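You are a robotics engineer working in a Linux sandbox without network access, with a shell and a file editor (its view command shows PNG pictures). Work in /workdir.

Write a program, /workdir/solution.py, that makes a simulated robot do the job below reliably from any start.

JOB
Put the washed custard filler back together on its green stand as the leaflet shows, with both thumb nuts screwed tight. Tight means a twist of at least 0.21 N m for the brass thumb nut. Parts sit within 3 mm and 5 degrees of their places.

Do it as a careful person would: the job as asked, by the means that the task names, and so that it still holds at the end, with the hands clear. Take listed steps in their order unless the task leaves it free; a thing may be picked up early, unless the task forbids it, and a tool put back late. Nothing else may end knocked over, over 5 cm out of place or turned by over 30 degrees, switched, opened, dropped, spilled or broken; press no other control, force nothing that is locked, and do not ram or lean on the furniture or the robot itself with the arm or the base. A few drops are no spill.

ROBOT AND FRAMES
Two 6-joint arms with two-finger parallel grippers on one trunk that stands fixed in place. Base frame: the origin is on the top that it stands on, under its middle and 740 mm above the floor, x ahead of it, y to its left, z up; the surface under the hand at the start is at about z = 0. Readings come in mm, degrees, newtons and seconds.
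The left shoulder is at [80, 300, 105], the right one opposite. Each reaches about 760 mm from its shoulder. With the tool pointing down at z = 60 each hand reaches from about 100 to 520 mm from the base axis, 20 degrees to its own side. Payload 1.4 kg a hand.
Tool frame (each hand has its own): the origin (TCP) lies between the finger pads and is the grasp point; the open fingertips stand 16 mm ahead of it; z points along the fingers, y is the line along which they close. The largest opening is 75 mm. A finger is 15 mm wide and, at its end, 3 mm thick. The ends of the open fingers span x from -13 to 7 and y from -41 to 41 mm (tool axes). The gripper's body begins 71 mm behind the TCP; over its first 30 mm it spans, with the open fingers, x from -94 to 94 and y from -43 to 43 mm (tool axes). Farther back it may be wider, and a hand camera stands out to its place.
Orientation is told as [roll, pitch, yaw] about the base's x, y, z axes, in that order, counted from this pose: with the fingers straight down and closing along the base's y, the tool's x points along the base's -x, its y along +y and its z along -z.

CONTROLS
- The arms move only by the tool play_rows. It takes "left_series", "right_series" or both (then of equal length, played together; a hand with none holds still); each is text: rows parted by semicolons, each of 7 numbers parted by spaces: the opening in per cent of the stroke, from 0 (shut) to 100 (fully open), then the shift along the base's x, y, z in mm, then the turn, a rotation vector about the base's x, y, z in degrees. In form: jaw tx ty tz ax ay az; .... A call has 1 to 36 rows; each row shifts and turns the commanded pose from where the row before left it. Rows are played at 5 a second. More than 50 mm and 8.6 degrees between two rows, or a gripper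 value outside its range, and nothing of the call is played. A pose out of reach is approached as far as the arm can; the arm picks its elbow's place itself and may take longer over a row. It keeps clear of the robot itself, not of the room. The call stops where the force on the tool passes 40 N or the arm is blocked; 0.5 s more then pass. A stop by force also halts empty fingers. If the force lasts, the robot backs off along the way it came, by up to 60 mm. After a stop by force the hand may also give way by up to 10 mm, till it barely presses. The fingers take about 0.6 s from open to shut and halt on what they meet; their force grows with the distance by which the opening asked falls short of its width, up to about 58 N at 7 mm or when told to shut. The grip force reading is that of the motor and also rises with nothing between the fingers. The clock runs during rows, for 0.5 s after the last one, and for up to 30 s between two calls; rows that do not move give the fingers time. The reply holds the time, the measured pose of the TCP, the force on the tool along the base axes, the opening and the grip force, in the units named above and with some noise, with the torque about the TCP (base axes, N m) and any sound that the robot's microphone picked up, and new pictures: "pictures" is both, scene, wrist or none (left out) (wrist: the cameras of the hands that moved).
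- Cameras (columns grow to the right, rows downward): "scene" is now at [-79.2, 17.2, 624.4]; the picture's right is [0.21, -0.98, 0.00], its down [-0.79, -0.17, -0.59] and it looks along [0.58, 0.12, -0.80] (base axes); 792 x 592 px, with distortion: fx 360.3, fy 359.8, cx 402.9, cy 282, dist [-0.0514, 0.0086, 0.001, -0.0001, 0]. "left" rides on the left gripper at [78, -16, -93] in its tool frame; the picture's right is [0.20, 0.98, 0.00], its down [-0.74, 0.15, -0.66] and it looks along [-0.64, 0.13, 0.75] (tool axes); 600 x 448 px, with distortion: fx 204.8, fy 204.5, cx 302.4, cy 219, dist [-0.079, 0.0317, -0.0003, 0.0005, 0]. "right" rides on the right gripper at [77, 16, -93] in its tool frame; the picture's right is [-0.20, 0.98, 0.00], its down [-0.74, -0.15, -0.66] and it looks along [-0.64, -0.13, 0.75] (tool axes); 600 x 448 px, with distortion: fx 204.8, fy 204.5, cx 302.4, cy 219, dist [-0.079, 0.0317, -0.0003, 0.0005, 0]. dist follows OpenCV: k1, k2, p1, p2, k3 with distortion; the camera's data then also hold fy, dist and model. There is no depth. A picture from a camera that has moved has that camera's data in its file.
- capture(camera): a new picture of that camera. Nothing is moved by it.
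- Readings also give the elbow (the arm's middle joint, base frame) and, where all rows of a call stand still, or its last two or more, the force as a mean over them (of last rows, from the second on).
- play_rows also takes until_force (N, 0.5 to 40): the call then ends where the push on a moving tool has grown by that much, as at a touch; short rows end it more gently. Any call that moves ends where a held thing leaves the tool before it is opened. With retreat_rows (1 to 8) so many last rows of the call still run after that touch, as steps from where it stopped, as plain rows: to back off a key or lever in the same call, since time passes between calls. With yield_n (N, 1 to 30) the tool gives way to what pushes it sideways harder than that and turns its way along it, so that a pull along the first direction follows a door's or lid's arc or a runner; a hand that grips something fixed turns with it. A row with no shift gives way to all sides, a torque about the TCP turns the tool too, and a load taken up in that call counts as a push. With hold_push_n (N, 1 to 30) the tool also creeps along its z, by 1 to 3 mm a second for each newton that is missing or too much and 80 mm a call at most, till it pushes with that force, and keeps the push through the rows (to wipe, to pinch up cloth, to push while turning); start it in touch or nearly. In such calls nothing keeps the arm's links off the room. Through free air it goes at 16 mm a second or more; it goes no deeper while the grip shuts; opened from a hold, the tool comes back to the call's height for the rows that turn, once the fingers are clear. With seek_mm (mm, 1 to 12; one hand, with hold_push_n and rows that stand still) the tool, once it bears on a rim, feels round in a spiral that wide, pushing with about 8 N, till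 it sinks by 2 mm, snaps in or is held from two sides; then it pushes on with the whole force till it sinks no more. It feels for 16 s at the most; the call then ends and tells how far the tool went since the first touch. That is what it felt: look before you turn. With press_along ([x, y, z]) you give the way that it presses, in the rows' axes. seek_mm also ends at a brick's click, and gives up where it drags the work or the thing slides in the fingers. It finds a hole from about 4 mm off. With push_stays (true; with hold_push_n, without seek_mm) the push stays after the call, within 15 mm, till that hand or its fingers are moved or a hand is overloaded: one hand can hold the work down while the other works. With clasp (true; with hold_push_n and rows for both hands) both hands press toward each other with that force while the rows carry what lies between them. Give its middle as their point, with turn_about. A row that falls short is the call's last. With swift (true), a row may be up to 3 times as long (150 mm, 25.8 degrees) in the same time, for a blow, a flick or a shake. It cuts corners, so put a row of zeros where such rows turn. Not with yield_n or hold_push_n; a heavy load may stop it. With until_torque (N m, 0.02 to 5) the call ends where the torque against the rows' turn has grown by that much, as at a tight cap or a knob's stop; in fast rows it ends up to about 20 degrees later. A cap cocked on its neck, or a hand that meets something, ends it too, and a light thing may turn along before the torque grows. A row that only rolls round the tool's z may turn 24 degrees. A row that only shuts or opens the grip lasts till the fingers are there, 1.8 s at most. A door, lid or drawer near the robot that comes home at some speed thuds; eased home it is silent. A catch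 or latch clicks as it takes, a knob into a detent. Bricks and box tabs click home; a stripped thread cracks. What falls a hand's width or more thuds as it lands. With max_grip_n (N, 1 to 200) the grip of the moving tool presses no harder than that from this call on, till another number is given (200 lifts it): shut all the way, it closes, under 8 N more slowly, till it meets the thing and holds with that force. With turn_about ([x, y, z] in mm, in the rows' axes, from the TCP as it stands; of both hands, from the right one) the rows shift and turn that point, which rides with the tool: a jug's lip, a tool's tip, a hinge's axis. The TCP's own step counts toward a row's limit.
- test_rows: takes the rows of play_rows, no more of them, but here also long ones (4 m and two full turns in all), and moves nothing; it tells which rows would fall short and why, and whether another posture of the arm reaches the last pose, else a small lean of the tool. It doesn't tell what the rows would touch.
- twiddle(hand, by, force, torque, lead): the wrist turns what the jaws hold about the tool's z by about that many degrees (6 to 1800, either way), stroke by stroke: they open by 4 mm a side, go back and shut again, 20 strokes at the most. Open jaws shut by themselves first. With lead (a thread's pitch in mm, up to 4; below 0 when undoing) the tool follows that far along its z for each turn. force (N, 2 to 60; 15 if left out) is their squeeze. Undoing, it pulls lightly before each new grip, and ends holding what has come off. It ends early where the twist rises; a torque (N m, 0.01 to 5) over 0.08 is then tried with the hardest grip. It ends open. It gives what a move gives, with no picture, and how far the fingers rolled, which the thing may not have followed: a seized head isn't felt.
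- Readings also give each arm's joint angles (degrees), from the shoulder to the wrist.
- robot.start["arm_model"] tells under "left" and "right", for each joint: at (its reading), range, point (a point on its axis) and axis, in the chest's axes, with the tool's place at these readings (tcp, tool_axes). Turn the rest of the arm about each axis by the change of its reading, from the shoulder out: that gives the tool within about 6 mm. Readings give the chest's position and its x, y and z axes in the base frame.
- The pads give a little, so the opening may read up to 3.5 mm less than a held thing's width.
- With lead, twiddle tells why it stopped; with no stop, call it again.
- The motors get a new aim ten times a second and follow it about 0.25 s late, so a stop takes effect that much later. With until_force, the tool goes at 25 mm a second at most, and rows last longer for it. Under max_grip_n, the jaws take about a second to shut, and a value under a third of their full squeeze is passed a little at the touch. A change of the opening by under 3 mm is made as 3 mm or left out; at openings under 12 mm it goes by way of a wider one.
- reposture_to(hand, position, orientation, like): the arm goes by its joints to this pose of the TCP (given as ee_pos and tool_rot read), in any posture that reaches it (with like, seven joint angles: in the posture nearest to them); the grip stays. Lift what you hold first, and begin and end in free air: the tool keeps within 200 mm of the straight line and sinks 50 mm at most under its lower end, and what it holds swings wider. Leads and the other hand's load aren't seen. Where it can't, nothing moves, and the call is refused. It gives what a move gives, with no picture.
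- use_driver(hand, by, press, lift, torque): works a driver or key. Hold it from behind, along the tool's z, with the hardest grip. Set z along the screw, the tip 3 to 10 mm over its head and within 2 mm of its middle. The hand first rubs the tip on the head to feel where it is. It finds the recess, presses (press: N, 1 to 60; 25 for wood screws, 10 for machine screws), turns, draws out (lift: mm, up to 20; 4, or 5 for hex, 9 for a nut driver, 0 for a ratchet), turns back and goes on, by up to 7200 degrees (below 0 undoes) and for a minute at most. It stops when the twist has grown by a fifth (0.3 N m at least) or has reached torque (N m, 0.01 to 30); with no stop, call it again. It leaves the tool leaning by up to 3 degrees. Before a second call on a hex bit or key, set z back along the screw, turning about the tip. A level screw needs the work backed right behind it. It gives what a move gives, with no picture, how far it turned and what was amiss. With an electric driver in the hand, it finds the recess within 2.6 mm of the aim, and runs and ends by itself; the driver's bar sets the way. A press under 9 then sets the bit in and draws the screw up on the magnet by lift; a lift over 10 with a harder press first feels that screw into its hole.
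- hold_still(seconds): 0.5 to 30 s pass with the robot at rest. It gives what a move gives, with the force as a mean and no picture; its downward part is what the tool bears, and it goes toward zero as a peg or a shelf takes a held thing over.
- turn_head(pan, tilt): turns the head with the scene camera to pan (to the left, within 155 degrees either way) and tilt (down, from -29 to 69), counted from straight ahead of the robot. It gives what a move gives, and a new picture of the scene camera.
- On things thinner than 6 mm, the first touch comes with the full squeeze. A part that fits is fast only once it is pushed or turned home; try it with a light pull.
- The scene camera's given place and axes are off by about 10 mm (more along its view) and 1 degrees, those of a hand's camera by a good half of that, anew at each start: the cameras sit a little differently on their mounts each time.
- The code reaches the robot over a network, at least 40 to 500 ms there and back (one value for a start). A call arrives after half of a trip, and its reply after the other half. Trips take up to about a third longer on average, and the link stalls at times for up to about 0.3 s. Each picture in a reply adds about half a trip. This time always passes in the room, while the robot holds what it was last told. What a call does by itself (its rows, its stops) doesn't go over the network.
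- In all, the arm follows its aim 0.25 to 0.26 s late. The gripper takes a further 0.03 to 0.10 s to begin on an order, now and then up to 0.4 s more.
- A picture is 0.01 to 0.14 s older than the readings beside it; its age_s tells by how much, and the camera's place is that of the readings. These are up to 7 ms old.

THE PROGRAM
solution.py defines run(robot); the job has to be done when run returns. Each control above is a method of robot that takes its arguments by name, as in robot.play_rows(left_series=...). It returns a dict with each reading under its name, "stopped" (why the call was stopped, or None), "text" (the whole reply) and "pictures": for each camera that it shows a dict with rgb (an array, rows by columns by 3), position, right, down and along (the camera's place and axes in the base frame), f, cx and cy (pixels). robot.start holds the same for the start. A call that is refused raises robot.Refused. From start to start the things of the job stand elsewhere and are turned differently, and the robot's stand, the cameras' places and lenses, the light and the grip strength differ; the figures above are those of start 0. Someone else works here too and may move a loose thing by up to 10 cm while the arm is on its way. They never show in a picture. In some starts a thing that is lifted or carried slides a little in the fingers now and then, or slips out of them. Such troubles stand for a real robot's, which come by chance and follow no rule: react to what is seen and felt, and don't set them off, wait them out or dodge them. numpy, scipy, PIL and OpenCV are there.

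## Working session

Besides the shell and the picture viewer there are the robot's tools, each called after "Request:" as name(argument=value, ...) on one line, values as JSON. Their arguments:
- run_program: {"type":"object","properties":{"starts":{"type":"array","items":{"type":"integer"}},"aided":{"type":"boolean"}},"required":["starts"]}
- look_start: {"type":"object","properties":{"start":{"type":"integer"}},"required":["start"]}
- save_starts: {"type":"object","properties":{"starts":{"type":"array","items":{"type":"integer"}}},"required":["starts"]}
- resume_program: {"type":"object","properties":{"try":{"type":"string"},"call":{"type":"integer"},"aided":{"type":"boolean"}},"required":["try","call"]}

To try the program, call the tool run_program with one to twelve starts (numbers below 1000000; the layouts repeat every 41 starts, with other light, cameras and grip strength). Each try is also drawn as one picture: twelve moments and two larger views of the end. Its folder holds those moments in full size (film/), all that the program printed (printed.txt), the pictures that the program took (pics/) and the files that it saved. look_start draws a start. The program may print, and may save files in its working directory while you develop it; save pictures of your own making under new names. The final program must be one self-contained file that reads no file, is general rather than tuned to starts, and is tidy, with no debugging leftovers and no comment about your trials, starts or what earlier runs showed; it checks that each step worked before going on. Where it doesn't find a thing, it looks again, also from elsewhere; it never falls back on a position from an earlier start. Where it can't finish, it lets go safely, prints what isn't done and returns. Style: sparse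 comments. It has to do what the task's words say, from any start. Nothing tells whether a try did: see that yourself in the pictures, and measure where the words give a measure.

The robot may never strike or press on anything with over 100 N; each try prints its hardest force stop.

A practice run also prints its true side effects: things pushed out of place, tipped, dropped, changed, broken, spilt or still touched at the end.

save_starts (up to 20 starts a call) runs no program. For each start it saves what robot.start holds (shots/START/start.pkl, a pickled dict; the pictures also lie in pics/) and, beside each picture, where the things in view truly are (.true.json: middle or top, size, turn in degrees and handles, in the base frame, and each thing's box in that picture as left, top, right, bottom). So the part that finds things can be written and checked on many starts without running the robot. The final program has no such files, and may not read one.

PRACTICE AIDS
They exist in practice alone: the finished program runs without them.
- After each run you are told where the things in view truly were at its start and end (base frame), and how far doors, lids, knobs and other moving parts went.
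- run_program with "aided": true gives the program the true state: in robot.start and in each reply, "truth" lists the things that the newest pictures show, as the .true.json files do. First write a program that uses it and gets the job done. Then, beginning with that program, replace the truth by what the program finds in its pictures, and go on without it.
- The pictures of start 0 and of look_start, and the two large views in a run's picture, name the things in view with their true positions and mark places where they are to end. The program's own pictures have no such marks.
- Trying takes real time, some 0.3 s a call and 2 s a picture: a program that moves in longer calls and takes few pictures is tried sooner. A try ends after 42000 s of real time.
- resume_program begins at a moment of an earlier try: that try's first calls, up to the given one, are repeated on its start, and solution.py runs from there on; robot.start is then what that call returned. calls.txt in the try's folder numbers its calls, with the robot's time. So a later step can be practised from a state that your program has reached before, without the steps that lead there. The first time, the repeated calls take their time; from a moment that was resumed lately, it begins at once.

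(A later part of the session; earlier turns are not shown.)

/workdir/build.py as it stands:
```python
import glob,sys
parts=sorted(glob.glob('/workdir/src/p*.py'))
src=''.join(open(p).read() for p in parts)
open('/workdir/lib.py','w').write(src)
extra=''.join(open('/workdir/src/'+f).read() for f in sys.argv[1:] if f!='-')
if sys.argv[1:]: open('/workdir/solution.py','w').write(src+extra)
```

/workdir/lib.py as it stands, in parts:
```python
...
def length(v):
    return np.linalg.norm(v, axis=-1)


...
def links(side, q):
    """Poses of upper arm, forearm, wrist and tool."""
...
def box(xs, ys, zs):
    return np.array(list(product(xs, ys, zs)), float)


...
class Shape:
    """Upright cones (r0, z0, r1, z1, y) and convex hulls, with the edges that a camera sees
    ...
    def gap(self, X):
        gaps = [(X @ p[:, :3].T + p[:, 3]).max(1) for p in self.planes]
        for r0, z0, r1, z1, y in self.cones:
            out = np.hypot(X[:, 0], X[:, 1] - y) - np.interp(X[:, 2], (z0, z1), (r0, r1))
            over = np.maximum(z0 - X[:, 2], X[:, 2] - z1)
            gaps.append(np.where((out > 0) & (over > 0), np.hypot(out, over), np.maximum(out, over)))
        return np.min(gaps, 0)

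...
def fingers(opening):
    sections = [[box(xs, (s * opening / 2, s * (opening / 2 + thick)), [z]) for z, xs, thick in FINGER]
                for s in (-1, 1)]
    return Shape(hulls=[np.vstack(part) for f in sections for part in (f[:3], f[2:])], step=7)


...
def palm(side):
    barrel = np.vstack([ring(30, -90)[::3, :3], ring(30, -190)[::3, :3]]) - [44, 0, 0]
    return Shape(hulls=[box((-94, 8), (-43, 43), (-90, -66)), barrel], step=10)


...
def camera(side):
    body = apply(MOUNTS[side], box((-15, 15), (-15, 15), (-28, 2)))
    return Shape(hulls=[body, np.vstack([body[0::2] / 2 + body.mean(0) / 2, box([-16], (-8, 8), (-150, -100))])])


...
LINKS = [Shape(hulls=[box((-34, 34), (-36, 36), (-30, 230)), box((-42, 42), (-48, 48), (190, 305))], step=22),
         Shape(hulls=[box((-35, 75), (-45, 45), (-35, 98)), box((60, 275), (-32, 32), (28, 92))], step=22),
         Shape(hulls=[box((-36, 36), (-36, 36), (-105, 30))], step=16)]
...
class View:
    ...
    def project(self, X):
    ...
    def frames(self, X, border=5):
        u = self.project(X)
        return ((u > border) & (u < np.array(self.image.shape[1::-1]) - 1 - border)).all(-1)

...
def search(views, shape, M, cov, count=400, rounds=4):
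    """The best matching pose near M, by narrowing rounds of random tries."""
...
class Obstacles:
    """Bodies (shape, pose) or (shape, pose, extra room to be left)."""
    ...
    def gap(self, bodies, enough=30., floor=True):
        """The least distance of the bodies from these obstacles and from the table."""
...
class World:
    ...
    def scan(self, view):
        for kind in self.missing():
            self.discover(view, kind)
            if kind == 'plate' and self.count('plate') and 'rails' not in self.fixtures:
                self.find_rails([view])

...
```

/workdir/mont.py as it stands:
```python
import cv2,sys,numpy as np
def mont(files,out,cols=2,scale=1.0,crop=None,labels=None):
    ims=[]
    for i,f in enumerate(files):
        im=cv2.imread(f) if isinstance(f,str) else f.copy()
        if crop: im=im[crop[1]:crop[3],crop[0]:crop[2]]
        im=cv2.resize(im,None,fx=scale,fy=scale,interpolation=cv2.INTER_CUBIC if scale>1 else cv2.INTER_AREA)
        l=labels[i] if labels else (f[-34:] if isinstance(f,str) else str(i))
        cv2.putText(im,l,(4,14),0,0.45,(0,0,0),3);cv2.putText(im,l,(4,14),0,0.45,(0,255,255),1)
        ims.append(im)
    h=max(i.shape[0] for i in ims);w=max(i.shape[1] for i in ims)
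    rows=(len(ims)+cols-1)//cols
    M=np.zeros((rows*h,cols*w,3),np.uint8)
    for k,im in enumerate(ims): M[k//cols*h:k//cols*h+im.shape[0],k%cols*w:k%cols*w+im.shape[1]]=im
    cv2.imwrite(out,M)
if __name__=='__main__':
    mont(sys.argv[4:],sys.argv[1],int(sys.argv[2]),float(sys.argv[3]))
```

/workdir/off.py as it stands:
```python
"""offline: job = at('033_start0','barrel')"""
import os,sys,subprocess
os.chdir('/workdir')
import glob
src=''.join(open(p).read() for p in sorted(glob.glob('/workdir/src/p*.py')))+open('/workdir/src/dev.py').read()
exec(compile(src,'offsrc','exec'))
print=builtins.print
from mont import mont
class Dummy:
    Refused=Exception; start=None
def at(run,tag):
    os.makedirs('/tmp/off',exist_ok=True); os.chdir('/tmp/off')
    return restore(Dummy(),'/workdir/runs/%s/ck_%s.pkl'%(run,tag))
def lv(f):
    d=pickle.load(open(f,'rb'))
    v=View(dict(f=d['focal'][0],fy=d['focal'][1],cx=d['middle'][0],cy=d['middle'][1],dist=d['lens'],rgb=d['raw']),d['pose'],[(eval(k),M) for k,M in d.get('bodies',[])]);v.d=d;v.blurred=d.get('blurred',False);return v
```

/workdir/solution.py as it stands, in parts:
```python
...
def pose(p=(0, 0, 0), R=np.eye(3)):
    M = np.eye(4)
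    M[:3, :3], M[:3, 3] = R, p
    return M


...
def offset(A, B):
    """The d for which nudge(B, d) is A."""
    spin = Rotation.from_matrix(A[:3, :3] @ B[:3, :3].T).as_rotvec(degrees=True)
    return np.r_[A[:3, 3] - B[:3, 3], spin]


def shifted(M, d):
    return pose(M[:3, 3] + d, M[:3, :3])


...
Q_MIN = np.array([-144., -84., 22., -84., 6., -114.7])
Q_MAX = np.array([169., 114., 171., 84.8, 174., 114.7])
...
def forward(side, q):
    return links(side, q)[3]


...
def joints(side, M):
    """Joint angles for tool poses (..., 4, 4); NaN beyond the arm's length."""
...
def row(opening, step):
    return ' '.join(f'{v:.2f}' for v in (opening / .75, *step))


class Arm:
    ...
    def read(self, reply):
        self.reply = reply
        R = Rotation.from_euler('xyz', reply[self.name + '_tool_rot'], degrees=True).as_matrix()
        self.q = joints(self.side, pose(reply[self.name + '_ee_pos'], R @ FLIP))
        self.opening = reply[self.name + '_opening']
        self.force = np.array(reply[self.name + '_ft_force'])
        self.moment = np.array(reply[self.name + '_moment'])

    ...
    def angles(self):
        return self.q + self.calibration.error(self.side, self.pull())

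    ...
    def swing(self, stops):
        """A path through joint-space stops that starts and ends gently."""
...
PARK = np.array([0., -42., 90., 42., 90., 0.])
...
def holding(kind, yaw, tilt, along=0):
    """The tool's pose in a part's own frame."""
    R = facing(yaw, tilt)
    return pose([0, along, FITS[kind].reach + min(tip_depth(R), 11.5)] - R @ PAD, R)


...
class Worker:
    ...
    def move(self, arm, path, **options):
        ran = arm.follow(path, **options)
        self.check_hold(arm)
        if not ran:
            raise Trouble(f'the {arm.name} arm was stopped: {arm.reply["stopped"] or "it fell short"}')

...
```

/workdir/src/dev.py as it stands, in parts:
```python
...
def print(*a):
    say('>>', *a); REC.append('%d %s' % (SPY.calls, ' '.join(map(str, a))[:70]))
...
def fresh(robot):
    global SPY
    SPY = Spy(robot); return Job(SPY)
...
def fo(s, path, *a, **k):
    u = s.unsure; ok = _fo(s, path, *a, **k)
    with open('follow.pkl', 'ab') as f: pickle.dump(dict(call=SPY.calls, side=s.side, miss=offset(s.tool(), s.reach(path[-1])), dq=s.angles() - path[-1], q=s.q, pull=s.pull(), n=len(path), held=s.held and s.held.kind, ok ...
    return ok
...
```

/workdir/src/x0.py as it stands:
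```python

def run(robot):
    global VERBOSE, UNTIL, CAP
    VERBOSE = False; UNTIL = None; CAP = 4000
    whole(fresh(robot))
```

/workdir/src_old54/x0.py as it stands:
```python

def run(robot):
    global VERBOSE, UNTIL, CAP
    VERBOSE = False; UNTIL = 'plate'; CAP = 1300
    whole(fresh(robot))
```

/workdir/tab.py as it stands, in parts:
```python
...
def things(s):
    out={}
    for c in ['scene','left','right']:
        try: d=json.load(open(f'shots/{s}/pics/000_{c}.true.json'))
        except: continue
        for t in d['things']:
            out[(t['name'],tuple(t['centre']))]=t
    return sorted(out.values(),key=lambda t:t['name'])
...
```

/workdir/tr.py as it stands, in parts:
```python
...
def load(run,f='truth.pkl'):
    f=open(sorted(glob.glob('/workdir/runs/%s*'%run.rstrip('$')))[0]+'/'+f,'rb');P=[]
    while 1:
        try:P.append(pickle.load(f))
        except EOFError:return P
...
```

```bash
cd /workdir && cat tab.py sim.py why.py; cat > /tmp/near.py <<'E'
from tab import *
import numpy as np
for s in range(41):
    out=[]
    for t in things(s):
        n=t['name'];c=t.get('centre')
        if c is None: continue
        if c[0]<135 and abs(c[1])<450: out.append((n.split()[-1] if not n[-1].isdigit() else n,round(c[0]),round(c[1])))
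    if out: print(s,out)
E
./py /tmp/near.py
```

```text
import json,glob,sys
def things(s):
    out={}
    for c in ['scene','left','right']:
        try: d=json.load(open(f'shots/{s}/pics/000_{c}.true.json'))
        except: continue
        for t in d['things']:
            out[(t['name'],tuple(t['centre']))]=t
    return sorted(out.values(),key=lambda t:t['name'])
if __name__=='__main__':
  for s in map(int,sys.argv[1:]):
    print('==',s)
    for t in things(s):
        print('  ',t['name'],[int(x) for x in t['centre']],[int(x) for x in t['size']],t['yaw'],t['tilt'],t['foot_top_z'],{k:v for k,v in t.items() if k not in('name','centre','size','yaw','tilt','foot_top_z','box')} or '')
"""offline worlds from the saved starts"""
from off import *
from tab import things
import off
class R:
    Refused=Exception
def truth_pose(t):
    kind=t['name'].split()[-1];c=np.array(t['centre'],float);sh=SHAPES[kind]
    if kind in STRIPS:
        Rm=about(2,t['yaw']+90)
        if t['tilt']>30: Rm=Rm@about(1,t['tilt'])
    else: Rm=about(2,t['yaw'])@about(1,t['tilt'])
    return kind,pose(c-Rm@sh.centre,Rm)
def world(s,cache={}):
    r=R();r.start=pickle.load(open('/workdir/shots/%d/start.pkl'%s,'rb'));os.makedirs('/tmp/off',exist_ok=True);os.chdir('/tmp/off')
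    job=fresh(r);off.VERBOSE=False;w=job.world;T=things(s) if os.chdir('/workdir') is None else 0;os.chdir('/tmp/off')
    st=[t for t in T if 'stand' in t['name']][0]
    job.calibration.origin=pose([*st['centre'][:2],0],about(2,st['yaw']+90));w.has_stand=True
    job.calibration.P[66:72,66:72]=np.eye(6)*1e-4
    view=w.scene_view(r.start['pictures']['scene']);w.gauge(view)
    for t in T:
        if t['name'].split()[-1] in FITS: w.parts.append(Part(*truth_pose(t)))
    pl=[p for p in w.parts if p.kind=='plate'][0];d=np.round((pl.pose[:2,3]-[345,-260])/50)*50
    w.fixtures['rails']=RAILS,pose([345+d[0],-260+d[1],0]);w.parts.append(Part('rack',pose([275+d[0],350+d[1],0])))
    f='/workdir/shots/%d/extra.pkl'%s
    if not os.path.exists(f):
        w.find_leaflet(view);n=len(w.parts)
        for k in w.missing(): w.discover(view,k)
        pickle.dump((w.fixtures.get('leaflet',(0,None))[1],[(p.kind,p.pose) for p in w.parts[n:]]),open(f,'wb'));w.parts=w.parts[:n]
    L,more=pickle.load(open(f,'rb'))
    if L is not None: w.fixtures['leaflet']=LEAFLET,L
    w.parts+=[Part(*m) for m in more];w.keep_bound()
    for a in job.arms: a.q=PARK.copy();a.aim=PARK.copy()
    job.view=view
    return job
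from sim import *
def names(pl,arm,q,op):
    B=pl.world.obstacles(arm,pl.skip,PARK,-3);parts=arm.bodies(q,op);parts[0]=(parts[0][0],shifted(parts[0][1],7*UP));R=[]
    for n,b in zip('fingers palm camera upper fore wrist'.split(),parts):
        R.append((apply(b[1],b[0].corners)[:,2].min(),n,'floor'))
        for o in B:
            if n=='upper' and o[0] is PEDESTAL: continue
            R.append((Obstacles([o]).gap([b],30,False),n,'WALL' if o[0] is WALL else 'MAST' if o[0] is MAST else shape_key(o[0])))
        if n not in('upper','fore'): R.append((Obstacles([(*parts[3],-9)]).gap([b],30,False),n,'upper'))
    return min(R)
if __name__=='__main__':
  for a in sys.argv[1:]:
    s,kind=a.split(':');job=world(int(s));w=job.world
    for p in [p for p in w.parts if p.kind==kind]:
        if min(plan_move(w,p,*job.goal(kind,y))[0] for y in STEPS[kind])<np.inf: continue
        print(a,p.middle().round(),'lean %.0f'%lean(p.pose),'near',[(o.kind,*o.middle()[:2].round().astype(int).tolist()) for o in w.parts if o is not p and length(o.middle()-p.middle())<150])
        for arm in job.arms:
            pl=Planner(w,arm,[p],PARK);pl.skip=[p];L=[]
            for cost,tools in grasps(p):
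                for T in tools:
                    q=arm.solve(T)
                    if arm.room(q)>0: g=names(pl,arm,q,width(kind,inverse(T)@p.pose)+18);L.append((round(g[0]),g[1],g[2],holdinfo(p,T),round(float(arm.room(q))),round(float(arm.room(arm.solve(shifted(T,40*UP))))),q.round().astype(int).tolist()))
            if L: print('  ',arm.name,len(L));[print('     ',l) for l in sorted(L)[::-1][:4]]
0 [('nozzle', 131, 104)]
1 [('nozzle', 113, 49)]
2 [('piston', 122, -38)]
3 [('piston', 116, 87)]
8 [('nozzle', 83, 153)]
9 [('barrel', 109, -87), ('nut', 115, 82), ('nozzle', 28, 168)]
10 [('bar', 109, 97)]
13 [('piston', 110, 129)]
14 [('nozzle', 124, 136)]
15 [('nozzle', 90, 154)]
21 [('nozzle', 120, 136)]
23 [('nozzle', 81, 2)]
26 [('barrel', 94, 83)]
27 [('nut', 67, 67), ('nozzle', 77, 434)]
30 [('nozzle', 74, 63)]
31 [('piston', 75, -92)]
32 [('barrel', 62, 122)]
34 [('piston', 127, 105)]
```

```bash
cd /workdir && cp -r src src_old55 && cat > src/x1.py <<'E'

def run(robot):
    job = fresh(robot)
    for arm in job.arms:
        job.move(arm, arm.swing([arm.angles(), arm.angles() - [0, 30, 0, 0, 0, 0], PARK]))
    out = []
    for arm, x in product(job.arms, (40, 75)):
        for tilt, yaw in product((-38, -22, -12, 0, 10, 24, 38, 53), range(0, 360, 15)):
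            tools = [pose([x, y, 0]) @ holding('nut', yaw, tilt) for y in range(120, 200, 4)]
            lead = shifted(tools[0], [60, 0, 60])
            q = joints(arm.side, np.array([lead, *tools]))
            ok = np.nan_to_num(np.minimum(q - Q_MIN, Q_MAX - q).min(1), nan=-9) > 0
            if not ok[1:12].all(): continue
            if not ok[0]: q[0] = q[1] - [0, 10, 0, 0, 0, 0]
            n = 21 if ok[1:].all() else 1 + int(np.argmin(ok[1:]))
            way = [*np.linspace(arm.aim, q[0], 5), *q[1:n]]
            series = ';'.join(row(46, offset(forward(arm.side, b), forward(arm.side, a))) for a, b in zip(way, way[1:]))
            try: text = robot.test_rows(**{arm.name + '_series': series})['text']
            except robot.Refused as e: text = 'refused ' + str(e)
            out.append(dict(side=arm.side, x=x, tilt=tilt, yaw=yaw, way=way, text=text))
    pickle.dump(out, open('guard.pkl', 'wb'))
    builtins.print(len(out), time.time() - T0)
E
python build.py dev.py x1.py && python -c "import ast;ast.parse(open('solution.py').read())" && echo ok
```

```text
ok
```

Request:
run_program(starts=[10])

```text
start 10: the program ran to its end; ended at 61 s after 423 calls; force stops 0; side effects: none; picture: runs/056_start10/film.png
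truly, at the start (base frame, mm): custard filler stand middle [360.0, 226.0, 84.0], turned -91.0 degrees; white nozzle middle [520.0, 541.0, 26.0], turned 104.0 degrees; white nozzle middle [466.0, 356.0, 26.0], turned 73.0 degrees; white nozzle middle [229.0, 377.0, 26.0], turned 22.0 degrees; blue gasket middle [190.0, 15.0, 2.0], turned -70.0 degrees; red valve middle [295.0, 570.0, 42.0], turned -90.0 degrees; red valve middle [295.0, 500.0, 42.0], turned -90.0 degrees; red valve middle [295.0, 430.0, 42.0], turned -90.0 degrees; amber barrel middle [555.0, 657.0, 31.0], turned -22.0 degrees; amber barrel middle [350.0, 680.0, 31.0], turned 99.0 degrees; amber barrel middle [434.0, 465.0, 31.0], turned 61.0 degrees; clamp plate middle [395.0, -110.0, 19.0], turned -90.0 degrees; wooden push bar middle [109.0, 97.0, 9.0], turned -76.0 degrees; black piston middle [232.0, 274.0, 44.0], turned 79.0 degrees; black piston middle [583.0, -73.0, 44.0], turned -167.0 degrees; black piston middle [494.0, 49.0, 44.0], turned -54.0 degrees
truly, at the end (base frame, mm): custard filler stand middle [360.0, 226.0, 84.0], turned -91.0 degrees; white nozzle middle [520.0, 541.0, 26.0], turned 104.0 degrees; white nozzle middle [466.0, 356.0, 26.0], turned 73.0 degrees; white nozzle middle [229.0, 377.0, 26.0], turned 22.0 degrees; blue gasket middle [190.0, 15.0, 2.0], turned -70.0 degrees; red valve middle [295.0, 570.0, 42.0], turned -90.0 degrees; red valve middle [295.0, 500.0, 42.0], turned -90.0 degrees; red valve middle [295.0, 430.0, 42.0], turned -90.0 degrees; amber barrel middle [555.0, 657.0, 31.0], turned -22.0 degrees; amber barrel middle [350.0, 680.0, 31.0], turned 99.0 degrees; amber barrel middle [434.0, 465.0, 31.0], turned 61.0 degrees; clamp plate middle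 [395.0, -110.0, 19.0], turned -90.0 degrees; wooden push bar middle [109.0, 97.0, 9.0], turned -76.0 degrees; black piston middle [232.0, 274.0, 44.0], turned 79.0 degrees; black piston middle [583.0, -73.0, 44.0], turned -167.0 degrees; black piston middle [494.0, 49.0, 44.0], turned -54.0 degrees
421 126.04389357566833
```

```bash
cd /workdir && python build.py dev.py x0.py; cat > /tmp/g.py <<'E'
import pickle,re,numpy as np
D=pickle.load(open('/workdir/runs/056_start10/guard.pkl','rb'))
for t in D[3:200:60]: print(t['text'][:600]);print()
for side in (1,-1):
  for x in (40,75):
    print('side',side,'x',x,'   yaw',*['%3d'%y for y in range(0,360,15)])
    for tilt in (-38, -22, -12, 0, 10, 24, 38, 53):
        L=[]
        for yaw in range(0,360,15):
            t=[t for t in D if (t['side'],t['x'],t['tilt'],t['yaw'])==(side,x,tilt,yaw)]
            if not t: L.append('  .');continue
            t=t[0];rows=[int(r) for r in re.findall(r'row (\d+)',t['text'])]
            r=[k for k in rows if k>=5]
            L.append('%3d'%(120+4*(len(t['way'])-6)) if not rows else '  ?' if not r else '  x' if min(r)==5 else '%3d'%(120+4*(min(r)-6)))
        print('            %4d  '%tilt,*L)
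E
python /tmp/g.py
```

```text
left hand would fall short: row 5, 6, 7, 8, 9, 10, 11, 12, 13, 14, 15, 16, 17, 18, 19, 20, 21, 22, 23, 24 (row 5: the arm would meet the robot's body; short by 60.0 mm and 0.0 degrees; no clear posture reaches the last pose from here)

left hand would fall short: row 11, 12, 13, 14, 15, 16, 17, 18, 19, 20, 21, 22, 23, 24 (row 11: the arm would meet the robot's body; short by 6.0 mm and 0.0 degrees; no clear posture reaches the last pose from here)

left hand would fall short: row 5, 6, 7, 8, 9, 10, 11, 12, 13, 14, 15, 16, 17, 18, 19, 20, 21, 22, 23, 24 (row 5: the arm would meet the robot's body; short by 27.0 mm and 0.0 degrees; no clear posture reaches the last pose from here)

left hand would fall short: row 9, 10, 11, 12, 13, 14, 15, 16, 17, 18, 19, 20, 21, 22, 23, 24 (row 9: the arm would meet the robot's body; short by 6.0 mm and 0.0 degrees; no clear posture reaches the last pose from here)

side 1 x 40    yaw   0  15  30  45  60  75  90 105 120 135 150 165 180 195 210 225 240 255 270 285 300 315 330 345
             -38   128   x   x   x   .   .   .   .   .   ?   x 136   ?   ?   ?   ?   ?   ?   ?   ?   ?   x 152 140
             -22   128 120   x   x   .   .   .   .   ?   ?   x 132 140   ?   ?   x   x   x   x   x   x 156 148 136
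             -12   132 124   x   .   .   .   .   .   .   x   x 132 136   x   x   x   x   x   x   x   x 152 140 132
               0   132 124   x   .   .   .   .   .   .   . 128 132 132 140   x   x   x   x   x   x   x 144 136 132
              10   132 128   .   .   .   .   .   .   .   . 128 132 128 132   x 148   x   x 124   x 148 136 132 132
              24   136   .   .   .   .   .   .   .   .   .   . 132 128 124 128 148   x   x   ?   ? 136 128 128 136
              38     .   .   .   .   .   .   .   .   .   .   .   .   .   x   x 128   x   ?   ?   ? 120   x 124   .
              53     .   .   .   .   .   .   .   .   .   .   .   .   .   .   ?   x   x   .   .   ?   ?   x   .   .
side 1 x 75    yaw   0  15  30  45  60  75  90 105 120 135 150 165 180 195 210 225 240 255 270 285 300 315 330 345
             -38   144 132   x   x   x   .   .   .   .   ?   x   x 128   ?   ?   x   ?   ?   ?   x 196 196 180 160
             -22   140 132 124   x   x   .   .   .   .   ?   x   x 128   x   x   x   x   x   x   x 196 192 168 152
             -12   136 132 124   x   .   .   .   .   .   .   x   x 128   x   x   x 124   x   x 176 196 180 164 148
               0   132 132 124   .   .   .   .   .   .   .   x 124 132 132 136 144 152 136   x 152 180 172 152 136
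              10   132 132 128   .   .   .   .   .   .   .   . 124 132 128 128 136 144   x   x 132 168 160 140 132
              24   128 136   .   .   .   .   .   .   .   .   .   . 132 128 124 124 140   x   x   ? 160 144 128 124
              38     .   .   .   .   .   .   .   .   .   .   .   .   .   .   x   x 124   x   ?   ?   ? 120   x   x
              53     .   .   .   .   .   .   .   .   .   .   .   .   .   .   .   x   x   x   .   .   ?   x   x   .
side -1 x 40    yaw   0  15  30  45  60  75  90 105 120 135 150 165 180 195 210 225 240 255 270 285 300 315 330 345
             -38   124   .   .   .   .   .   .   .   .   .   .   .   x   x   ?   .   .   .   .   .   .   . 148 140
             -22   128   .   .   .   .   .   .   .   .   .   .   .   x   x   x   .   .   .   .   .   .   . 144 132
             -12   128 120   .   .   .   .   .   .   .   .   . 128 132 148   ?   .   .   .   .   .   .   . 140 132
               0   128 120   x   x 124 128 124 120   x   x   x 128 128 136   x   .   .   .   .   .   .   .   . 128
              10   128 124 124 128 144   x 148 136 124   x 124 128 124 128   .   .   .   .   .   .   .   .   . 128
              24   132 132 136 148   x   x   x 152 140 128 128 128 124 120   .   .   .   .   .   .   .   .   .   .
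              38   136 140 148   ?   ?   x   x   x 152 140 132 132 124   .   .   .   .   .   .   .   .   .   .   .
              53     .   x   x   ?   ?   x   x 172   x 148 140 136 128   .   .   .   .   .   .   .   .   .   .   .
side -1 x 75    yaw   0  15  30  45  60  75  90 105 120 135 150 165 180 195 210 225 240 255 270 285 300 315 330 345
             -38   144   .   .   .   .   .   .   .   .   .   .   .   x   x   ?   .   .   .   .   .   .   . 188 160
             -22   140   .   .   .   .   .   .   .   .   .   .   . 124   x   ?   .   .   .   .   .   .   . 172 152
             -12   132 128   .   .   .   .   .   .   .   .   .   x 124 128   x   .   .   .   .   .   .   . 164 148
               0   128 128 124   x   x 120 128 124 120   x   x   x 128 128   .   .   .   .   .   .   .   . 156 136
              10   128 132 128 120 124 136 148 156 144 124   x 120 128 124   .   .   .   .   .   .   .   .   . 128
              24   128 132 132 132   x   x 164 176 164 148 132 128 132 128   .   .   .   .   .   .   .   .   . 124
              38   128 136 136   x   x   x   x 188 196 164 148 136 132   .   .   .   .   .   .   .   .   .   .   .
              53     . 136   x   ?   x   x 148 192 196 176 160 144   .   .   .   .   .   .   .   .   .   .   .   .
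```

```bash
cd /workdir && cat > g7.py <<'E'
from off import *
import re
D=pickle.load(open('/workdir/runs/056_start10/guard.pkl','rb'))
COL=Shape([(44, 0, 44, 60, 0), (52, 60, 52, 135, 0)]);PL=Shape(hulls=[box((-38, 38), (-102, 102), (0, 12))])
M0=Shape([(46, 0, 46, 25, 0)]);M1=Shape(hulls=[np.vstack([box((-25, 25), (-25, 25), [0]), box((-130, -60), (-30, 30), [560])])])
def gaps(side,q,op):
    *fr,M=links(side,q);B=dict(f=(fingers(op),M),p=(palm(side),M),c=(camera(side),M),fo=(LINKS[1],fr[1]),w=(LINKS[2],fr[2]))
    *fo,Mo=links(-side,PARK)
    O=dict(col=(COL,pose([60,300,0])),pl=(PL,pose([60,300,0])),m0=(M0,pose()),m1=(M1,pose()),up=(LINKS[0],fr[0] if side==1 else fo[0]))
    if side==-1: O.update(ofo=(LINKS[1],fo[1]),ow=(LINKS[2],fo[2]),op=(palm(1),Mo),oc=(camera(1),Mo),of=(fingers(75),Mo))
    return {(a,b):Obstacles([o]).gap([x],80,False) for a,x in B.items() for b,o in O.items() if not(a=='fo' and b=='up' and side==1)}
if __name__=='__main__':
  R=[]
  for t in D:
    m=re.search(r'row (\d+)',t['text']);r=int(m.group(1)) if m else len(t['way'])
    if r>5:
        R.append((t,gaps(t['side'],t['way'][r-1],75),gaps(t['side'],t['way'][r-1],46),gaps(t['side'],t['way'][5],75),m is not None))
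  pickle.dump(R,open('/tmp/R.pkl','wb'))
  keys=sorted({k for r in R for k in r[1]})
  lo={k:min(min(r[1].get(k,99),r[3].get(k,99)) for r in R) for k in keys}
  print({k:round(v) for k,v in lo.items() if v<60})
  for t,g,g2,_,hit in R[::3]:
    if hit:
        s=sorted(g,key=g.get)[:3];print(t['side'],t['x'],t['tilt'],t['yaw'],[('-'.join(k),round(g[k])) for k in s],'op46',round(g2['f','pl']))
E
./py g7.py | tr -d "'" | cut -c1-900
```

```text
{(c, col): -2, (c, m0): -5, (c, m1): -13, (c, pl): 20, (c, up): -8, (f, col): 16, (f, m0): 11, (f, m1): 5, (f, pl): -5, (f, up): 17, (fo, m1): -26, (fo, ofo): 50, (fo, up): 44, (p, col): 13, (p, m0): 26, (p, m1): 3, (p, pl): 31, (p, up): 14, (w, col): 43, (w, m1): -9, (w, ofo): 49, (w, up): 46}
1 40 -38 0 [(f-pl, 12), (p-pl, 31), (f-up, 46)] op46 23
1 40 -38 345 [(f-pl, 17), (p-pl, 37), (f-m1, 44)] op46 28
1 40 -22 165 [(f-pl, 11), (f-up, 31), (f-m0, 45)] op46 20
1 40 -22 330 [(f-pl, 11), (f-m1, 40), (f-m0, 49)] op46 24
1 40 -12 15 [(f-pl, 19), (f-up, 29), (c-m1, 42)] op46 28
1 40 -12 315 [(f-pl, 12), (f-m1, 31), (f-m0, 41)] op46 22
1 40 0 0 [(f-pl, 21), (f-up, 31), (f-m1, 42)] op46 31
1 40 0 165 [(f-pl, 18), (f-up, 30), (f-m1, 42)] op46 27
1 40 0 315 [(f-pl, 18), (f-m1, 28), (f-up, 42)] op46 25
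1 40 10 0 [(f-pl, 21), (f-up, 36), (f-m1, 42)] op46 31
1 40 10 165 [(f-pl, 20), (f-up, 36), (f-m1, 38)] op46 29
1 40 10 225 [(c-up, 0), (c-col, 4), (f-pl, 12)] op46 20
1 40 10 315 [(f-pl, 22), (f-m1, 24), (f-up, 34)] op46 30
1 40 24 0 [(f-pl, 18), (f-up, 32), (f-m0, 44)] op46 28
1 40 24 195 [(f-m1, 23), (f-pl, 24), (f-up, 35)] op46 33
1 40 24 300 [(c-up, 22), (f-pl, 23), (f-up, 27)] op46 27
1 40 24 345 [(f-pl, 15), (f-up, 30), (f-m1, 41)] op46 26
1 40 38 330 [(f-pl, 21), (f-up, 28), (f-m1, 31)] op46 27
1 75 -38 180 [(f-pl, 13), (f-m0, 18), (w-m1, 21)] op46 23
1 75 -38 330 [(f-pl, -5), (c-up, 30), (f-col, 42)] op46 -4
1 75 -22 15 [(f-pl, 11), (f-up, 28), (p-pl, 48)] op46 19
1 75 -22 345 [(f-pl, 5), (f-up, 48), (f-col, 50)] op46 18
1 75 -12 30 [(f-pl, 17), (f-up, 26), (c-m1, 27)] op46 22
1 75 -12 285 [(c-up, -7), (c-col, 3), (f-pl, 11)] op46 7
1 75 -12 330 [(f-pl, -4), (f-up, 38), (c-up, 39)] op46 7
1 75 0 15 [(f-pl, 18), (f-up, 29), (c-m1, 43)] op46 27
1 75 0 180 [(f-pl, 21), (f-up, 30), (f-m1, 42)] op46 31
1 75 0 225 [(f-pl, 18), (c-up, 21), (p-m1, 25)] op46 25
1 75 0 285 [(c-up, -8), (c-col, -2), (f-m1, 24)] op46 30
1 75 0 330 [(f-pl, 6), (f-up, 30), (c-up, 43)] op46 17
1 75 10 15 [(f-pl, 20), (f-up, 34), (c-m1, 39)] op46 29
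1 75 10 180 [(f-pl, 21), (f-up, 34), (f-m1, 42)] op46 31
1 75 10 225 [(c-up, 21), (f-pl, 22), (f-up, 34)] op46 30
1 75 10 300 [(c-up, -1), (f-pl, 5), (c-col, 6)] op46 9
1 75 10 345 [(f-pl, 20), (f-up, 32), (f-m1, 45)] op46 30
1 75 24 180 [(f-pl, 21), (f-up, 36), (f-m1, 41)] op46 31
1 75 24 225 [(c-up, 19), (f-up, 26), (f-pl, 27)] op46 32
1 75 24 315 [(f-pl, 14), (p-up, 21), (c-up, 21)] op46 20
1 75 38 240 [(c-col, 16), (c-up, 18), (c-pl, 20)] op46 29
-1 40 -38 330 [(f-pl, 11), (f-m1, 40), (f-m0, 45)] op46 24
-1 40 -22 330 [(f-pl, 15), (f-m1, 37), (f-m0, 46)] op46 27
-1 40 -12 15 [(f-pl, 22), (f-m1, 42), (f-m0, 44)] op46 28
-1 40 -12 195 [(fo-m1, -23), (f-pl, 8), (f-m1, 33)] op46 20
-1 40 0 0 [(f-pl, 23), (f-m1, 38), (fo-m1, 40)] op46 34
-1 40 0 75 [(c-m1, -1), (fo-m1, 18), (p-col, 25)] op46 29
-1 40 0 165 [(fo-m1, -1), (f-pl, 20), (f-m1, 38)] op46 30
-1 40 0 345 [(f-pl, 24), (f-m1, 34), (f-m0, 42)] op46 35
-1 40 10 30 [(f-pl, 24), (fo-m1, 29), (f-col, 32)] op46 33
-1 40 10 90 [(c-m1, 0), (fo-m1, 20), (p-col, 22)] op46 27
-1 40 10 150 [(fo-m1, 19), (f-pl, 24), (f-m1, 31)] op46 33
-1 40 10 195 [(fo-m1, 17), (f-m1, 20), (f-pl, 24)] op46 33
-1 40 24 15 [(fo-m1, 7), (f-pl, 23), (f-m1, 34)] op46 32
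-1 40 24 105 [(c-m1, 22), (f-pl, 22), (w-m1, 30)] op46 25
-1 40 24 150 [(f-pl, 28), (f-m1, 29), (f-m0, 38)] op46 35
-1 40 24 195 [(f-m1, 19), (f-pl, 27), (fo-m1, 33)] op46 35
-1 40 38 30 [(fo-m1, -16), (f-pl, 11), (w-m1, 18)] op46 24
-1 40 38 150 [(f-pl, 26), (f-m1, 29), (f-m0, 38)] op46 35
-1 40 53 105 [(c-m0, 2), (f-pl, 7), (c-m1, 17)] op46 11
-1 40 53 165 [(f-pl, 20), (p-pl, 39), (f-m1, 40)] op46 30
-1 75 -38 330 [(f-pl, -5), (c-col, 30), (f-col, 34)] op46 -5
-1 75 -22 180 [(fo-m1, -22), (f-pl, 20), (f-m0, 23)] op46 29
-1 75 -12 0 [(f-pl, 19), (f-col, 54), (f-m1, 57)] op46 28
-1 75 -12 195 [(fo-m1, -3), (f-m1, 13), (f-pl, 26)] op46 37
-1 75 0 0 [(f-pl, 23), (f-m1, 50), (f-col, 56)] op46 34
-1 75 0 75 [(c-m1, 7), (p-col, 26), (f-col, 28)] op46 31
-1 75 0 120 [(fo-m1, 21), (f-col, 22), (p-col, 25)] op46 30
-1 75 0 330 [(f-pl, 3), (c-up, 24), (c-col, 31)] op46 13
-1 75 10 15 [(f-pl, 20), (fo-m1, 42), (f-col, 50)] op46 29
-1 75 10 60 [(c-m1, -6), (f-col, 27), (f-pl, 29)] op46 35
-1 75 10 105 [(p-col, 13), (f-pl, 16), (f-col, 18)] op46 20
-1 75 10 165 [(f-pl, 28), (f-m1, 35), (fo-m1, 36)] op46 37
-1 75 10 345 [(f-pl, 24), (f-m1, 42), (fo-m1, 43)] op46 33
-1 75 24 30 [(f-pl, 24), (w-m1, 31), (fo-m1, 33)] op46 31
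-1 75 24 105 [(f-pl, 11), (p-col, 20), (p-up, 23)] op46 6
-1 75 24 150 [(f-pl, 24), (f-col, 36), (f-m1, 44)] op46 31
-1 75 24 195 [(f-pl, 21), (f-m1, 37), (p-m1, 46)] op46 32
-1 75 38 15 [(fo-m1, 3), (f-pl, 20), (f-m1, 34)] op46 31
-1 75 38 165 [(f-pl, 20), (f-col, 45), (f-m1, 48)] op46 31
-1 75 53 90 [(c-m0, -5), (c-m1, 13), (w-m1, 30)] op46 41
-1 75 53 135 [(f-pl, -1), (p-pl, 48), (f-up, 50)] op46 -1
```

```bash
cd /workdir && cat > g8.py <<'E'
from off import *
import re
from scipy.optimize import least_squares
D=pickle.load(open('/workdir/runs/056_start10/guard.pkl','rb'))
B=[];S=[]
for t in D:
    m=re.search(r'row (\d+)',t['text'])
    if m and int(m.group(1))>5:
        r=int(m.group(1));B.append(forward(t['side'],(t['way'][r-1]+t['way'][r])/2));S.append(t)
B=np.array(B)
def seg(P,Q,c,d):
    t=np.linspace(0,1,41)[:,None,None];X=P+(Q-P)*t;u=((X-c)@(d-c)/((d-c)@(d-c)+1e-9)).clip(0,1);return length(X-c-u[...,None]*(d-c)).min(0)
def res(p): return seg(B[:,:3,:3]@p[:3]+B[:,:3,3],B[:,:3,:3]@p[3:6]+B[:,:3,3],p[6:9],p[9:12])-p[12]
rng=np.random.default_rng(0);O=[]
for k in range(30):
    p0=np.array([-40,-40,-70,-40,40,-70,60,240,10,60,300,50,90.])+rng.normal(0,25,13)
    r=least_squares(res,p0,loss='cauchy',f_scale=2,max_nfev=150);O.append((r.cost,r.x))
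for c,x in sorted(O,key=lambda o:o[0])[:5]: print(round(c),x.round(),np.percentile(abs(res(x)),[50,80,90,95]))
E
./py g8.py
```

```text
0 [    -6.     -4.     16.      6.      1.     16.     86.   -214. -11545.     45.    292. -11545.  11548.] [0.   0.01 0.01 0.01]
0 [    -6.     -4.     16.      6.      1.     16.     66.     34. -11024.     42.    332. -11024.  11027.] [0.   0.01 0.01 0.01]
0 [    -6.     -4.     16.      6.      1.     16.     61.     93. -10641.     35.    424. -10641.  10645.] [0.   0.01 0.01 0.01]
0 [   -6.    -4.    16.     6.     1.    16.    60.   112. -8882.    43.   325. -8882.  8886.] [0.   0.01 0.01 0.01]
0 [   -6.    -4.    16.     6.     1.    16.    61.   100. -8861.    42.   329. -8861.  8864.] [0.   0.01 0.01 0.01]
```

```bash
cd /workdir && python - <<'E'
s=open('g8.py').read()
s=s.replace("def res(p): return seg(B[:,:3,:3]@p[:3]+B[:,:3,3],B[:,:3,:3]@p[3:6]+B[:,:3,3],p[6:9],p[9:12])-p[12]","""def dist(p,dy=0): return seg(B[:,:3,:3]@p[:3]+B[:,:3,3]+[0,dy,0],B[:,:3,:3]@p[3:6]+B[:,:3,3]+[0,dy,0],p[6:9],p[9:12])-p[12]
def res(p):
    a=dist(p);return a/np.clip((dist(p,-10)-a)/10,.05,1)""").replace("max_nfev=150","max_nfev=150,bounds=([-150,-100,-250]*2+[-100,100,-60]*2+[0],[100,100,0]*2+[200,450,200]*2+[250])").replace("rng.normal(0,25,13)","rng.uniform(-30,30,13)")
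open('g8.py','w').write(s)
E
./py g8.py; python - <<'E'
from PIL import Image
import glob
f=sorted(glob.glob('/workdir/runs/055_start10/o/08[2-5]_nut.jpg'));print(f)
E
```

```text
645 [-13. -28. -29. -13.  27. -33.  72. 214.  21.  34. 214.  89.  59.] [ 2.9   5.91 10.7  13.44]
646 [-13. -28. -29. -13.  27. -34. 113. 214. -57.  45. 214.  72.  60.] [ 2.88  5.93 10.68 13.39]
659 [-19. -20. -42. -16.  17. -41.  53. 229.  62.  89. 216. -56.  83.] [ 2.62  6.19 10.56 18.05]
659 [-19. -20. -42. -16.  17. -41.  65. 225.  23.  26. 240. 148.  83.] [ 2.63  6.18 10.55 18.06]
659 [-19. -20. -42. -16.  17. -41.  65. 225.  23.  40. 234. 103.  83.] [ 2.63  6.18 10.55 18.06]
['/workdir/runs/055_start10/o/082_nut.jpg', '/workdir/runs/055_start10/o/083_nut.jpg', '/workdir/runs/055_start10/o/084_nut.jpg', '/workdir/runs/055_start10/o/085_nut.jpg']
```

```bash
cd /workdir && python mont.py /tmp/m.png 2 0.6 runs/055_start10/o/082_nut.jpg runs/055_start10/o/084_nut.jpg
```

```text
(no output)
```

View /tmp/m.png

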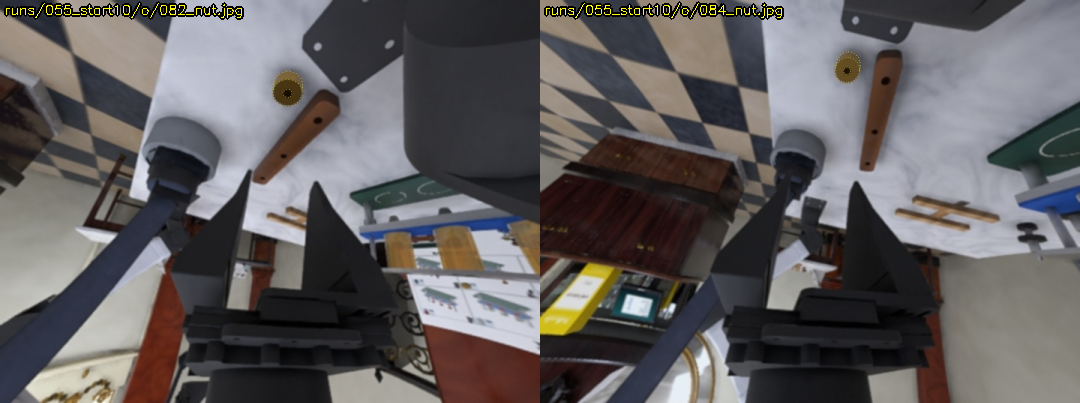

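```bash
cd /workdir && python - <<'E'
import pickle,re,collections
D=pickle.load(open('/workdir/runs/056_start10/guard.pkl','rb'))
C=collections.Counter();ex={}
for t in D:
    k=re.sub(r'(-?[\d.]+(, )?)+','N',t['text']);C[k]+=1;ex[k]=t
for k,n in C.most_common(): print(n,ex[k]['text'][:420],len(ex[k]['way'])-1)
n=0
for t in D:
    m=re.search(r'row ([\d, ]+) \(',t['text'])
    if m:
        r=list(map(int,m.group(1).split(',')))
        if r!=list(range(r[0],len(t['way']))): n+=1; print(t['side'],t['x'],t['tilt'],t['yaw'],[120+4*(k-5) for k in range(5,len(t['way'])) if k not in r and k>r[0]][::3]) if t['x']==40 and t['side']==1 else 0
print(n)
E
```

```text
210 left hand would fall short: row 5, 6, 7, 8, 9, 10, 11, 12, 13, 14, 15 (row 5: the arm would meet the robot's body; short by 27.0 mm and 0.0 degrees; no clear posture reaches the last pose from here) 15
163 right hand would fall short: row 12, 13, 14, 15, 16, 17, 18, 19, 20, 21, 22, 23, 24 (row 12: the arm would meet the robot's body; short by 3.0 mm and 0.0 degrees; no clear posture reaches the last pose from here) 24
23 left hand would fall short: row 18, 19, 20, 21, 22, 23, 24 (row 18: the arm would meet the robot's body; short by 4.0 mm and 0.0 degrees; no clear posture reaches the last pose from here; it does with the tool turned by [26.0, 15.0, 0.0] degrees about the base axes) 24
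8 right hand would fall short: row 20, 21, 22, 23, 24 (row 20: the arm would meet the robot's body; short by 3.0 mm and 0.0 degrees; no clear posture reaches the last pose from here; it does with the tool turned by [12.0, 3.0, -9.0] degrees about the base axes) 24
6 every row is in reach 24
4 left hand would fall short: row 5, 6, 7, 8, 9, 10, 11, 12, 13, 14, 15, 16, 17, 18, 19, 20, 21, 22, 23, 24 (row 5: the arm would meet the robot's body; short by 30.0 mm and 9.0 degrees; another posture of the arm reaches the last pose) 24
4 right hand would fall short: row 7, 8, 9, 10, 11, 12, 13, 14, 15 (row 7: the arm would meet the other arm; short by 4.0 mm and 0.0 degrees; no clear posture reaches the last pose from here; it does with the tool turned by [15.0, 4.0, 0.0] degrees about the base axes) 15
2 right hand would fall short: row 15, 16, 17, 18, 19, 20, 21, 22, 23, 24 (row 15: the arm would meet the other arm; short by 4.0 mm and 0.0 degrees; no clear posture reaches the last pose from here) 24
1 right hand would fall short: row 4, 5, 6, 7, 8, 9, 10, 11, 12, 13, 14, 15, 16, 17, 18, 19, 20, 21, 22, 23, 24 (row 4: the arm would meet the robot's body; short by 20.0 mm and 2.0 degrees; another posture of the arm reaches the last pose) 24
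1 40 -38 315 [124, 136, 148, 160]
1 40 -12 195 [144]
1 40 -12 300 [140, 152, 164]
1 40 0 225 [160]
1 40 0 270 [140]
1 40 0 285 [164]
1 40 0 300 [128, 140, 152]
1 40 10 210 [128, 140]
1 40 10 285 [128, 140, 152, 164]
18
```

```bash
cd /workdir && cat > /tmp/p.py <<'E'
from off import *
from g7 import gaps
def loads(f):
    with open(f,'rb') as h:
        while 1:
            try: yield pickle.load(h)
            except EOFError: return
for p in loads('/workdir/runs/055_start36/plays.pkl'):
    if 299<=p['call']<=322:
        g=gaps(p['side'],p['q'],46);print(p['call'],p['side'],p['ok'],forward(p['side'],p['q'])[:3,3],p['q'].round(1),(p['aim']-p['q']).round(1),[('-'.join(k),round(g[k])) for k in sorted(g,key=g.get)[:2]])
E
./py /tmp/p.py; sed -n '310,316p' runs/055_start36/calls.txt | cut -c1-330
```

```text
299 -1 True [ 71.2 170.9 135.7] [87.6 24.9 74.5 49.  86.8 -1.1] [ 0.3  2.2 -1.4  1.5 -0.6 -0.1] [('c-m1', 37), ('p-up', 48)]
310 -1 True [ 76.  169.4  65.7] [ 86.6  19.7 101.5  19.   85.6  -0.7] [-0.5 -1.1  0.6 -0.6 -0.8  0.8] [('c-m1', 27), ('f-pl', 37)]
311 -1 True [ 72.8 168.3  49.3] [ 87.3  21.  103.3  16.6  86.7  -0.5] [ 0.5  1.5  0.4 -0.6  0.7  1.3] [('c-m1', 21), ('f-pl', 24)]
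312 -1 False [ 73.2 168.4  49.8] [ 87.2  21.  103.2  16.7  86.6  -0.5] [0. 0. 0. 0. 0. 0.] [('c-m1', 22), ('f-pl', 24)]
313 -1 True [ 73.3 168.4  49.8] [ 87.2  21.  103.2  16.7  86.6  -0.5] [ 0.  -0.   0.  -0.2  0.   0. ] [('c-m1', 22), ('f-pl', 24)]
314 -1 False [ 73.3 168.4  49.8] [ 87.2  21.  103.2  16.7  86.6  -0.5] [0. 0. 0. 0. 0. 0.] [('c-m1', 22), ('f-pl', 24)]
315 -1 False [ 73.3 168.4  49.8] [ 87.2  21.  103.2  16.7  86.6  -0.5] [0. 0. 0. 0. 0. 0.] [('c-m1', 22), ('f-pl', 24)]
316 -1 True [ 73.3 168.4  49.8] [ 87.2  21.  103.2  16.7  86.6  -0.5] [ 0.   0.   0.  -0.2  0.   0. ] [('c-m1', 22), ('f-pl', 24)]
317 -1 False [ 73.3 168.4  49.8] [ 87.2  21.  103.2  16.7  86.6  -0.5] [0. 0. 0. 0. 0. 0.] [('c-m1', 22), ('f-pl', 24)]
318 -1 False [ 73.3 168.4  49.8] [ 87.2  21.  103.2  16.7  86.6  -0.5] [0. 0. 0. 0. 0. 0.] [('c-m1', 22), ('f-pl', 24)]
319 -1 True [ 73.3 168.4  49.8] [ 87.2  21.  103.2  16.7  86.6  -0.5] [ 0.   0.   0.  -0.2  0.   0. ] [('c-m1', 22), ('f-pl', 24)]
320 -1 False [ 73.3 168.4  49.8] [ 87.2  21.  103.2  16.7  86.6  -0.5] [0. 0. 0. 0. 0. 0.] [('c-m1', 22), ('f-pl', 24)]
321 -1 False [ 73.3 168.4  49.8] [ 87.2  21.  103.2  16.7  86.6  -0.5] [0. 0. 0. 0. 0. 0.] [('c-m1', 22), ('f-pl', 24)]
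322 -1 True [ 73.3 168.4  49.8] [ 87.2  21.  103.2  16.7  86.6  -0.5] [ 0.   0.   0.  -0.2  0.   0. ] [('c-m1', 22), ('f-pl', 24)]
310 929.5 s play_rows
311 932.1 s play_rows
312 933.3 s play_rows
313 934.4 s play_rows
314 935.4 s play_rows
315 936.9 s play_rows
316 937.9 s play_rows
```

```bash
cd /workdir && cat > /tmp/odd.py <<'E'
from tab import *
import collections
for s in range(41):
    out=[];C=collections.Counter()
    for t in things(s):
        n=t['name'].split()[-1];c=t['centre'];C[n]+=1
        f=t['foot_top_z'][0]
        if n in('valve','stand'): 
            if t['tilt']>4: out.append((n,t['tilt']))
            continue
        if t['tilt']>2 or (f>2 and not(n in('gasket','plate') and abs(f-16)<1)) or n in('gasket','plate') and f<14: out.append((n,*[round(v) for v in c],t['tilt'],round(f)))
    full=dict(gasket=1,plate=1,bar=1,nozzle=3,valve=3,barrel=3,piston=3,nut=2)
    miss={k:v-C[k] for k,v in full.items() if C[k]<v}
    if out or miss: print(s,out,miss or '',end=' | ')
E
./py /tmp/odd.py | tr -d "'"; ls runs/055_start13/o | tail -60 | tr '\n' ' '
```

```text
0 [(bar, 460, -266, 21, 9, -1)] {nut: 2} | 1 [(nozzle, 277, 525, 13, 78, -12)] {nozzle: 1, nut: 1} | 2 [] {nut: 2} | 3 [] {nut: 2} | 4 [(bar, 546, -452, 20, 6, 0)] {nut: 2} | 5 [(bar, 534, -420, 20, 8, -1)] {nut: 2} | 6 [] {nut: 2} | 7 [] {nut: 2} | 8 [(nozzle, 387, 76, 13, 78, -12)] {nut: 2} | 9 [(bar, 412, -247, 19, 6, 0)] {nozzle: 1, nut: 1} | 10 [(gasket, 190, 15, 2, 0, 0)] {nut: 2} | 11 [] {nut: 2} | 12 [(bar, 536, -156, 17, 6, 0)] {nut: 2} | 13 [(bar, 490, -97, 25, 9, 0)] {nut: 2} | 14 [(bar, 475, -210, 25, 0, 16)] {nozzle: 1, nut: 1} | 15 [(bar, 576, -159, 18, 7, -1)] {nut: 2} | 16 [] {nut: 2} | 17 [(bar, 463, -301, 19, 6, 0)] {nut: 2} | 18 [] {nut: 2} | 19 [(bar, 468, -285, 14, 90, 0)]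 {nut: 2} | 20 [] {nut: 2} | 21 [] {nut: 2} | 22 [(bar, 518, -149, 16, 45, 0)] {nut: 2} | 23 [(bar, 525, -415, 16, 43, 0)] {nut: 2} | 24 [(bar, 475, -310, 25, 0, 16)] {nut: 2} | 25 [(bar, 483, -61, 25, 0, 16)] {nut: 2} | 26 [] {nut: 2} | 27 [(nozzle, 77, 434, 13, 78, -15), (bar, 515, -188, 17, 6, -1)] {valve: 1, piston: 1} | 28 [] {nut: 2} | 29 [] {nut: 2} | 30 [] {nut: 2} | 31 [(bar, 498, -387, 18, 7, -1)] {nut: 2} | 32 [(bar, 485, -383, 25, 0, 16)] {nut: 2} | 33 [] {nut: 2} | 34 [(bar, 541, -153, 20, 6, 0)] {nut: 2} | 35 [(bar, 468, -288, 22, 7, 0)] {nut: 2} | 36 [] {nut: 2} | 37 [] {nut: 2} | 38 [] {nut: 2} | 39 [(bar, 441, -23, 25, 0, 16)] {nut: 2} | 40 [(bar, 494, -400, 20, 7, 0)] {nut: 2} | 272_scan.jpg 273_scan.jpg 274_scan.jpg 275_scan.jpg 276_scan.jpg 277_scan.jpg 277_stand.jpg 278_scan.jpg 278_stand.jpg 279_scan.jpg 280_scan.jpg 280_stand.jpg 281_scan.jpg 282_scan.jpg 283_scan.jpg 284_scan.jpg 285_scan.jpg 286_scan.jpg 287_scan.jpg 288_scan.jpg 289_scan.jpg 290_scan.jpg 291_scan.jpg 292_scan.jpg 293_scan.jpg 294_scan.jpg 294_stand.jpg 295_scan.jpg 295_stand.jpg 296_scan.jpg 296_stand.jpg 297_scan.jpg 297_stand.jpg 298_scan.jpg 299_scan.jpg 299_stand.jpg 300_scan.jpg 301_scan.jpg 302_scan.jpg 303_scan.jpg 304_scan.jpg 305_scan.jpg 306_scan.jpg 307_scan.jpg 308_scan.jpg 308_stand.jpg 309_scan.jpg 310_scan.jpg 311_scan.jpg 311_stand.jpg 312_scan.jpg 312_stand.jpg 313_scan.jpg 314_scan.jpg 314_stand.jpg 315_scan.jpg 315_stand.jpg 316_scan.jpg 317_scan.jpg 318_scan.jpg 
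```

```bash
cd /workdir && cat > /tmp/c.py <<'E'
from off import *
X=np.array([494,-78,8.]);L=[]
for f in sorted(glob.glob('/workdir/runs/055_start13/v/*scan.pkl'))[:60]:
    v=lv(f)
    if v.frames(X[None],30)[0]: L.append((length(v.pose[:3,3]-X)/v.focal[0],f))
ims=[];seen=[]
for d,f in sorted(L):
    v=lv(f)
    if any(length(v.pose[:3,3]-s)<90 for s in seen): continue
    seen.append(v.pose[:3,3]);u=v.project(X[None])[0];r=int(70/d)
    im=cv2.getRectSubPix(np.uint8(v.d['raw'][...,2::-1]),(2*r,2*r),tuple(map(float,u)));ims.append(cv2.resize(im,(200,200),interpolation=cv2.INTER_CUBIC));print(f[-14:],v.pose[:3,3].round(),round(d,2))
    if len(ims)==6: break
cv2.imwrite('/tmp/m.png',np.hstack(ims))
E
./py /tmp/c.py
```

```text
v/109_scan.pkl [401.  43. 244.] 1.37
v/111_scan.pkl [ 273. -188.  172.] 1.45
v/023_scan.pkl [326.  96. 194.] 1.49
v/025_scan.pkl [ 453. -226.  273.] 1.49
v/004_scan.pkl [444. 216. 193.] 1.71
v/024_scan.pkl [ 273. -342.  174.] 1.87
```

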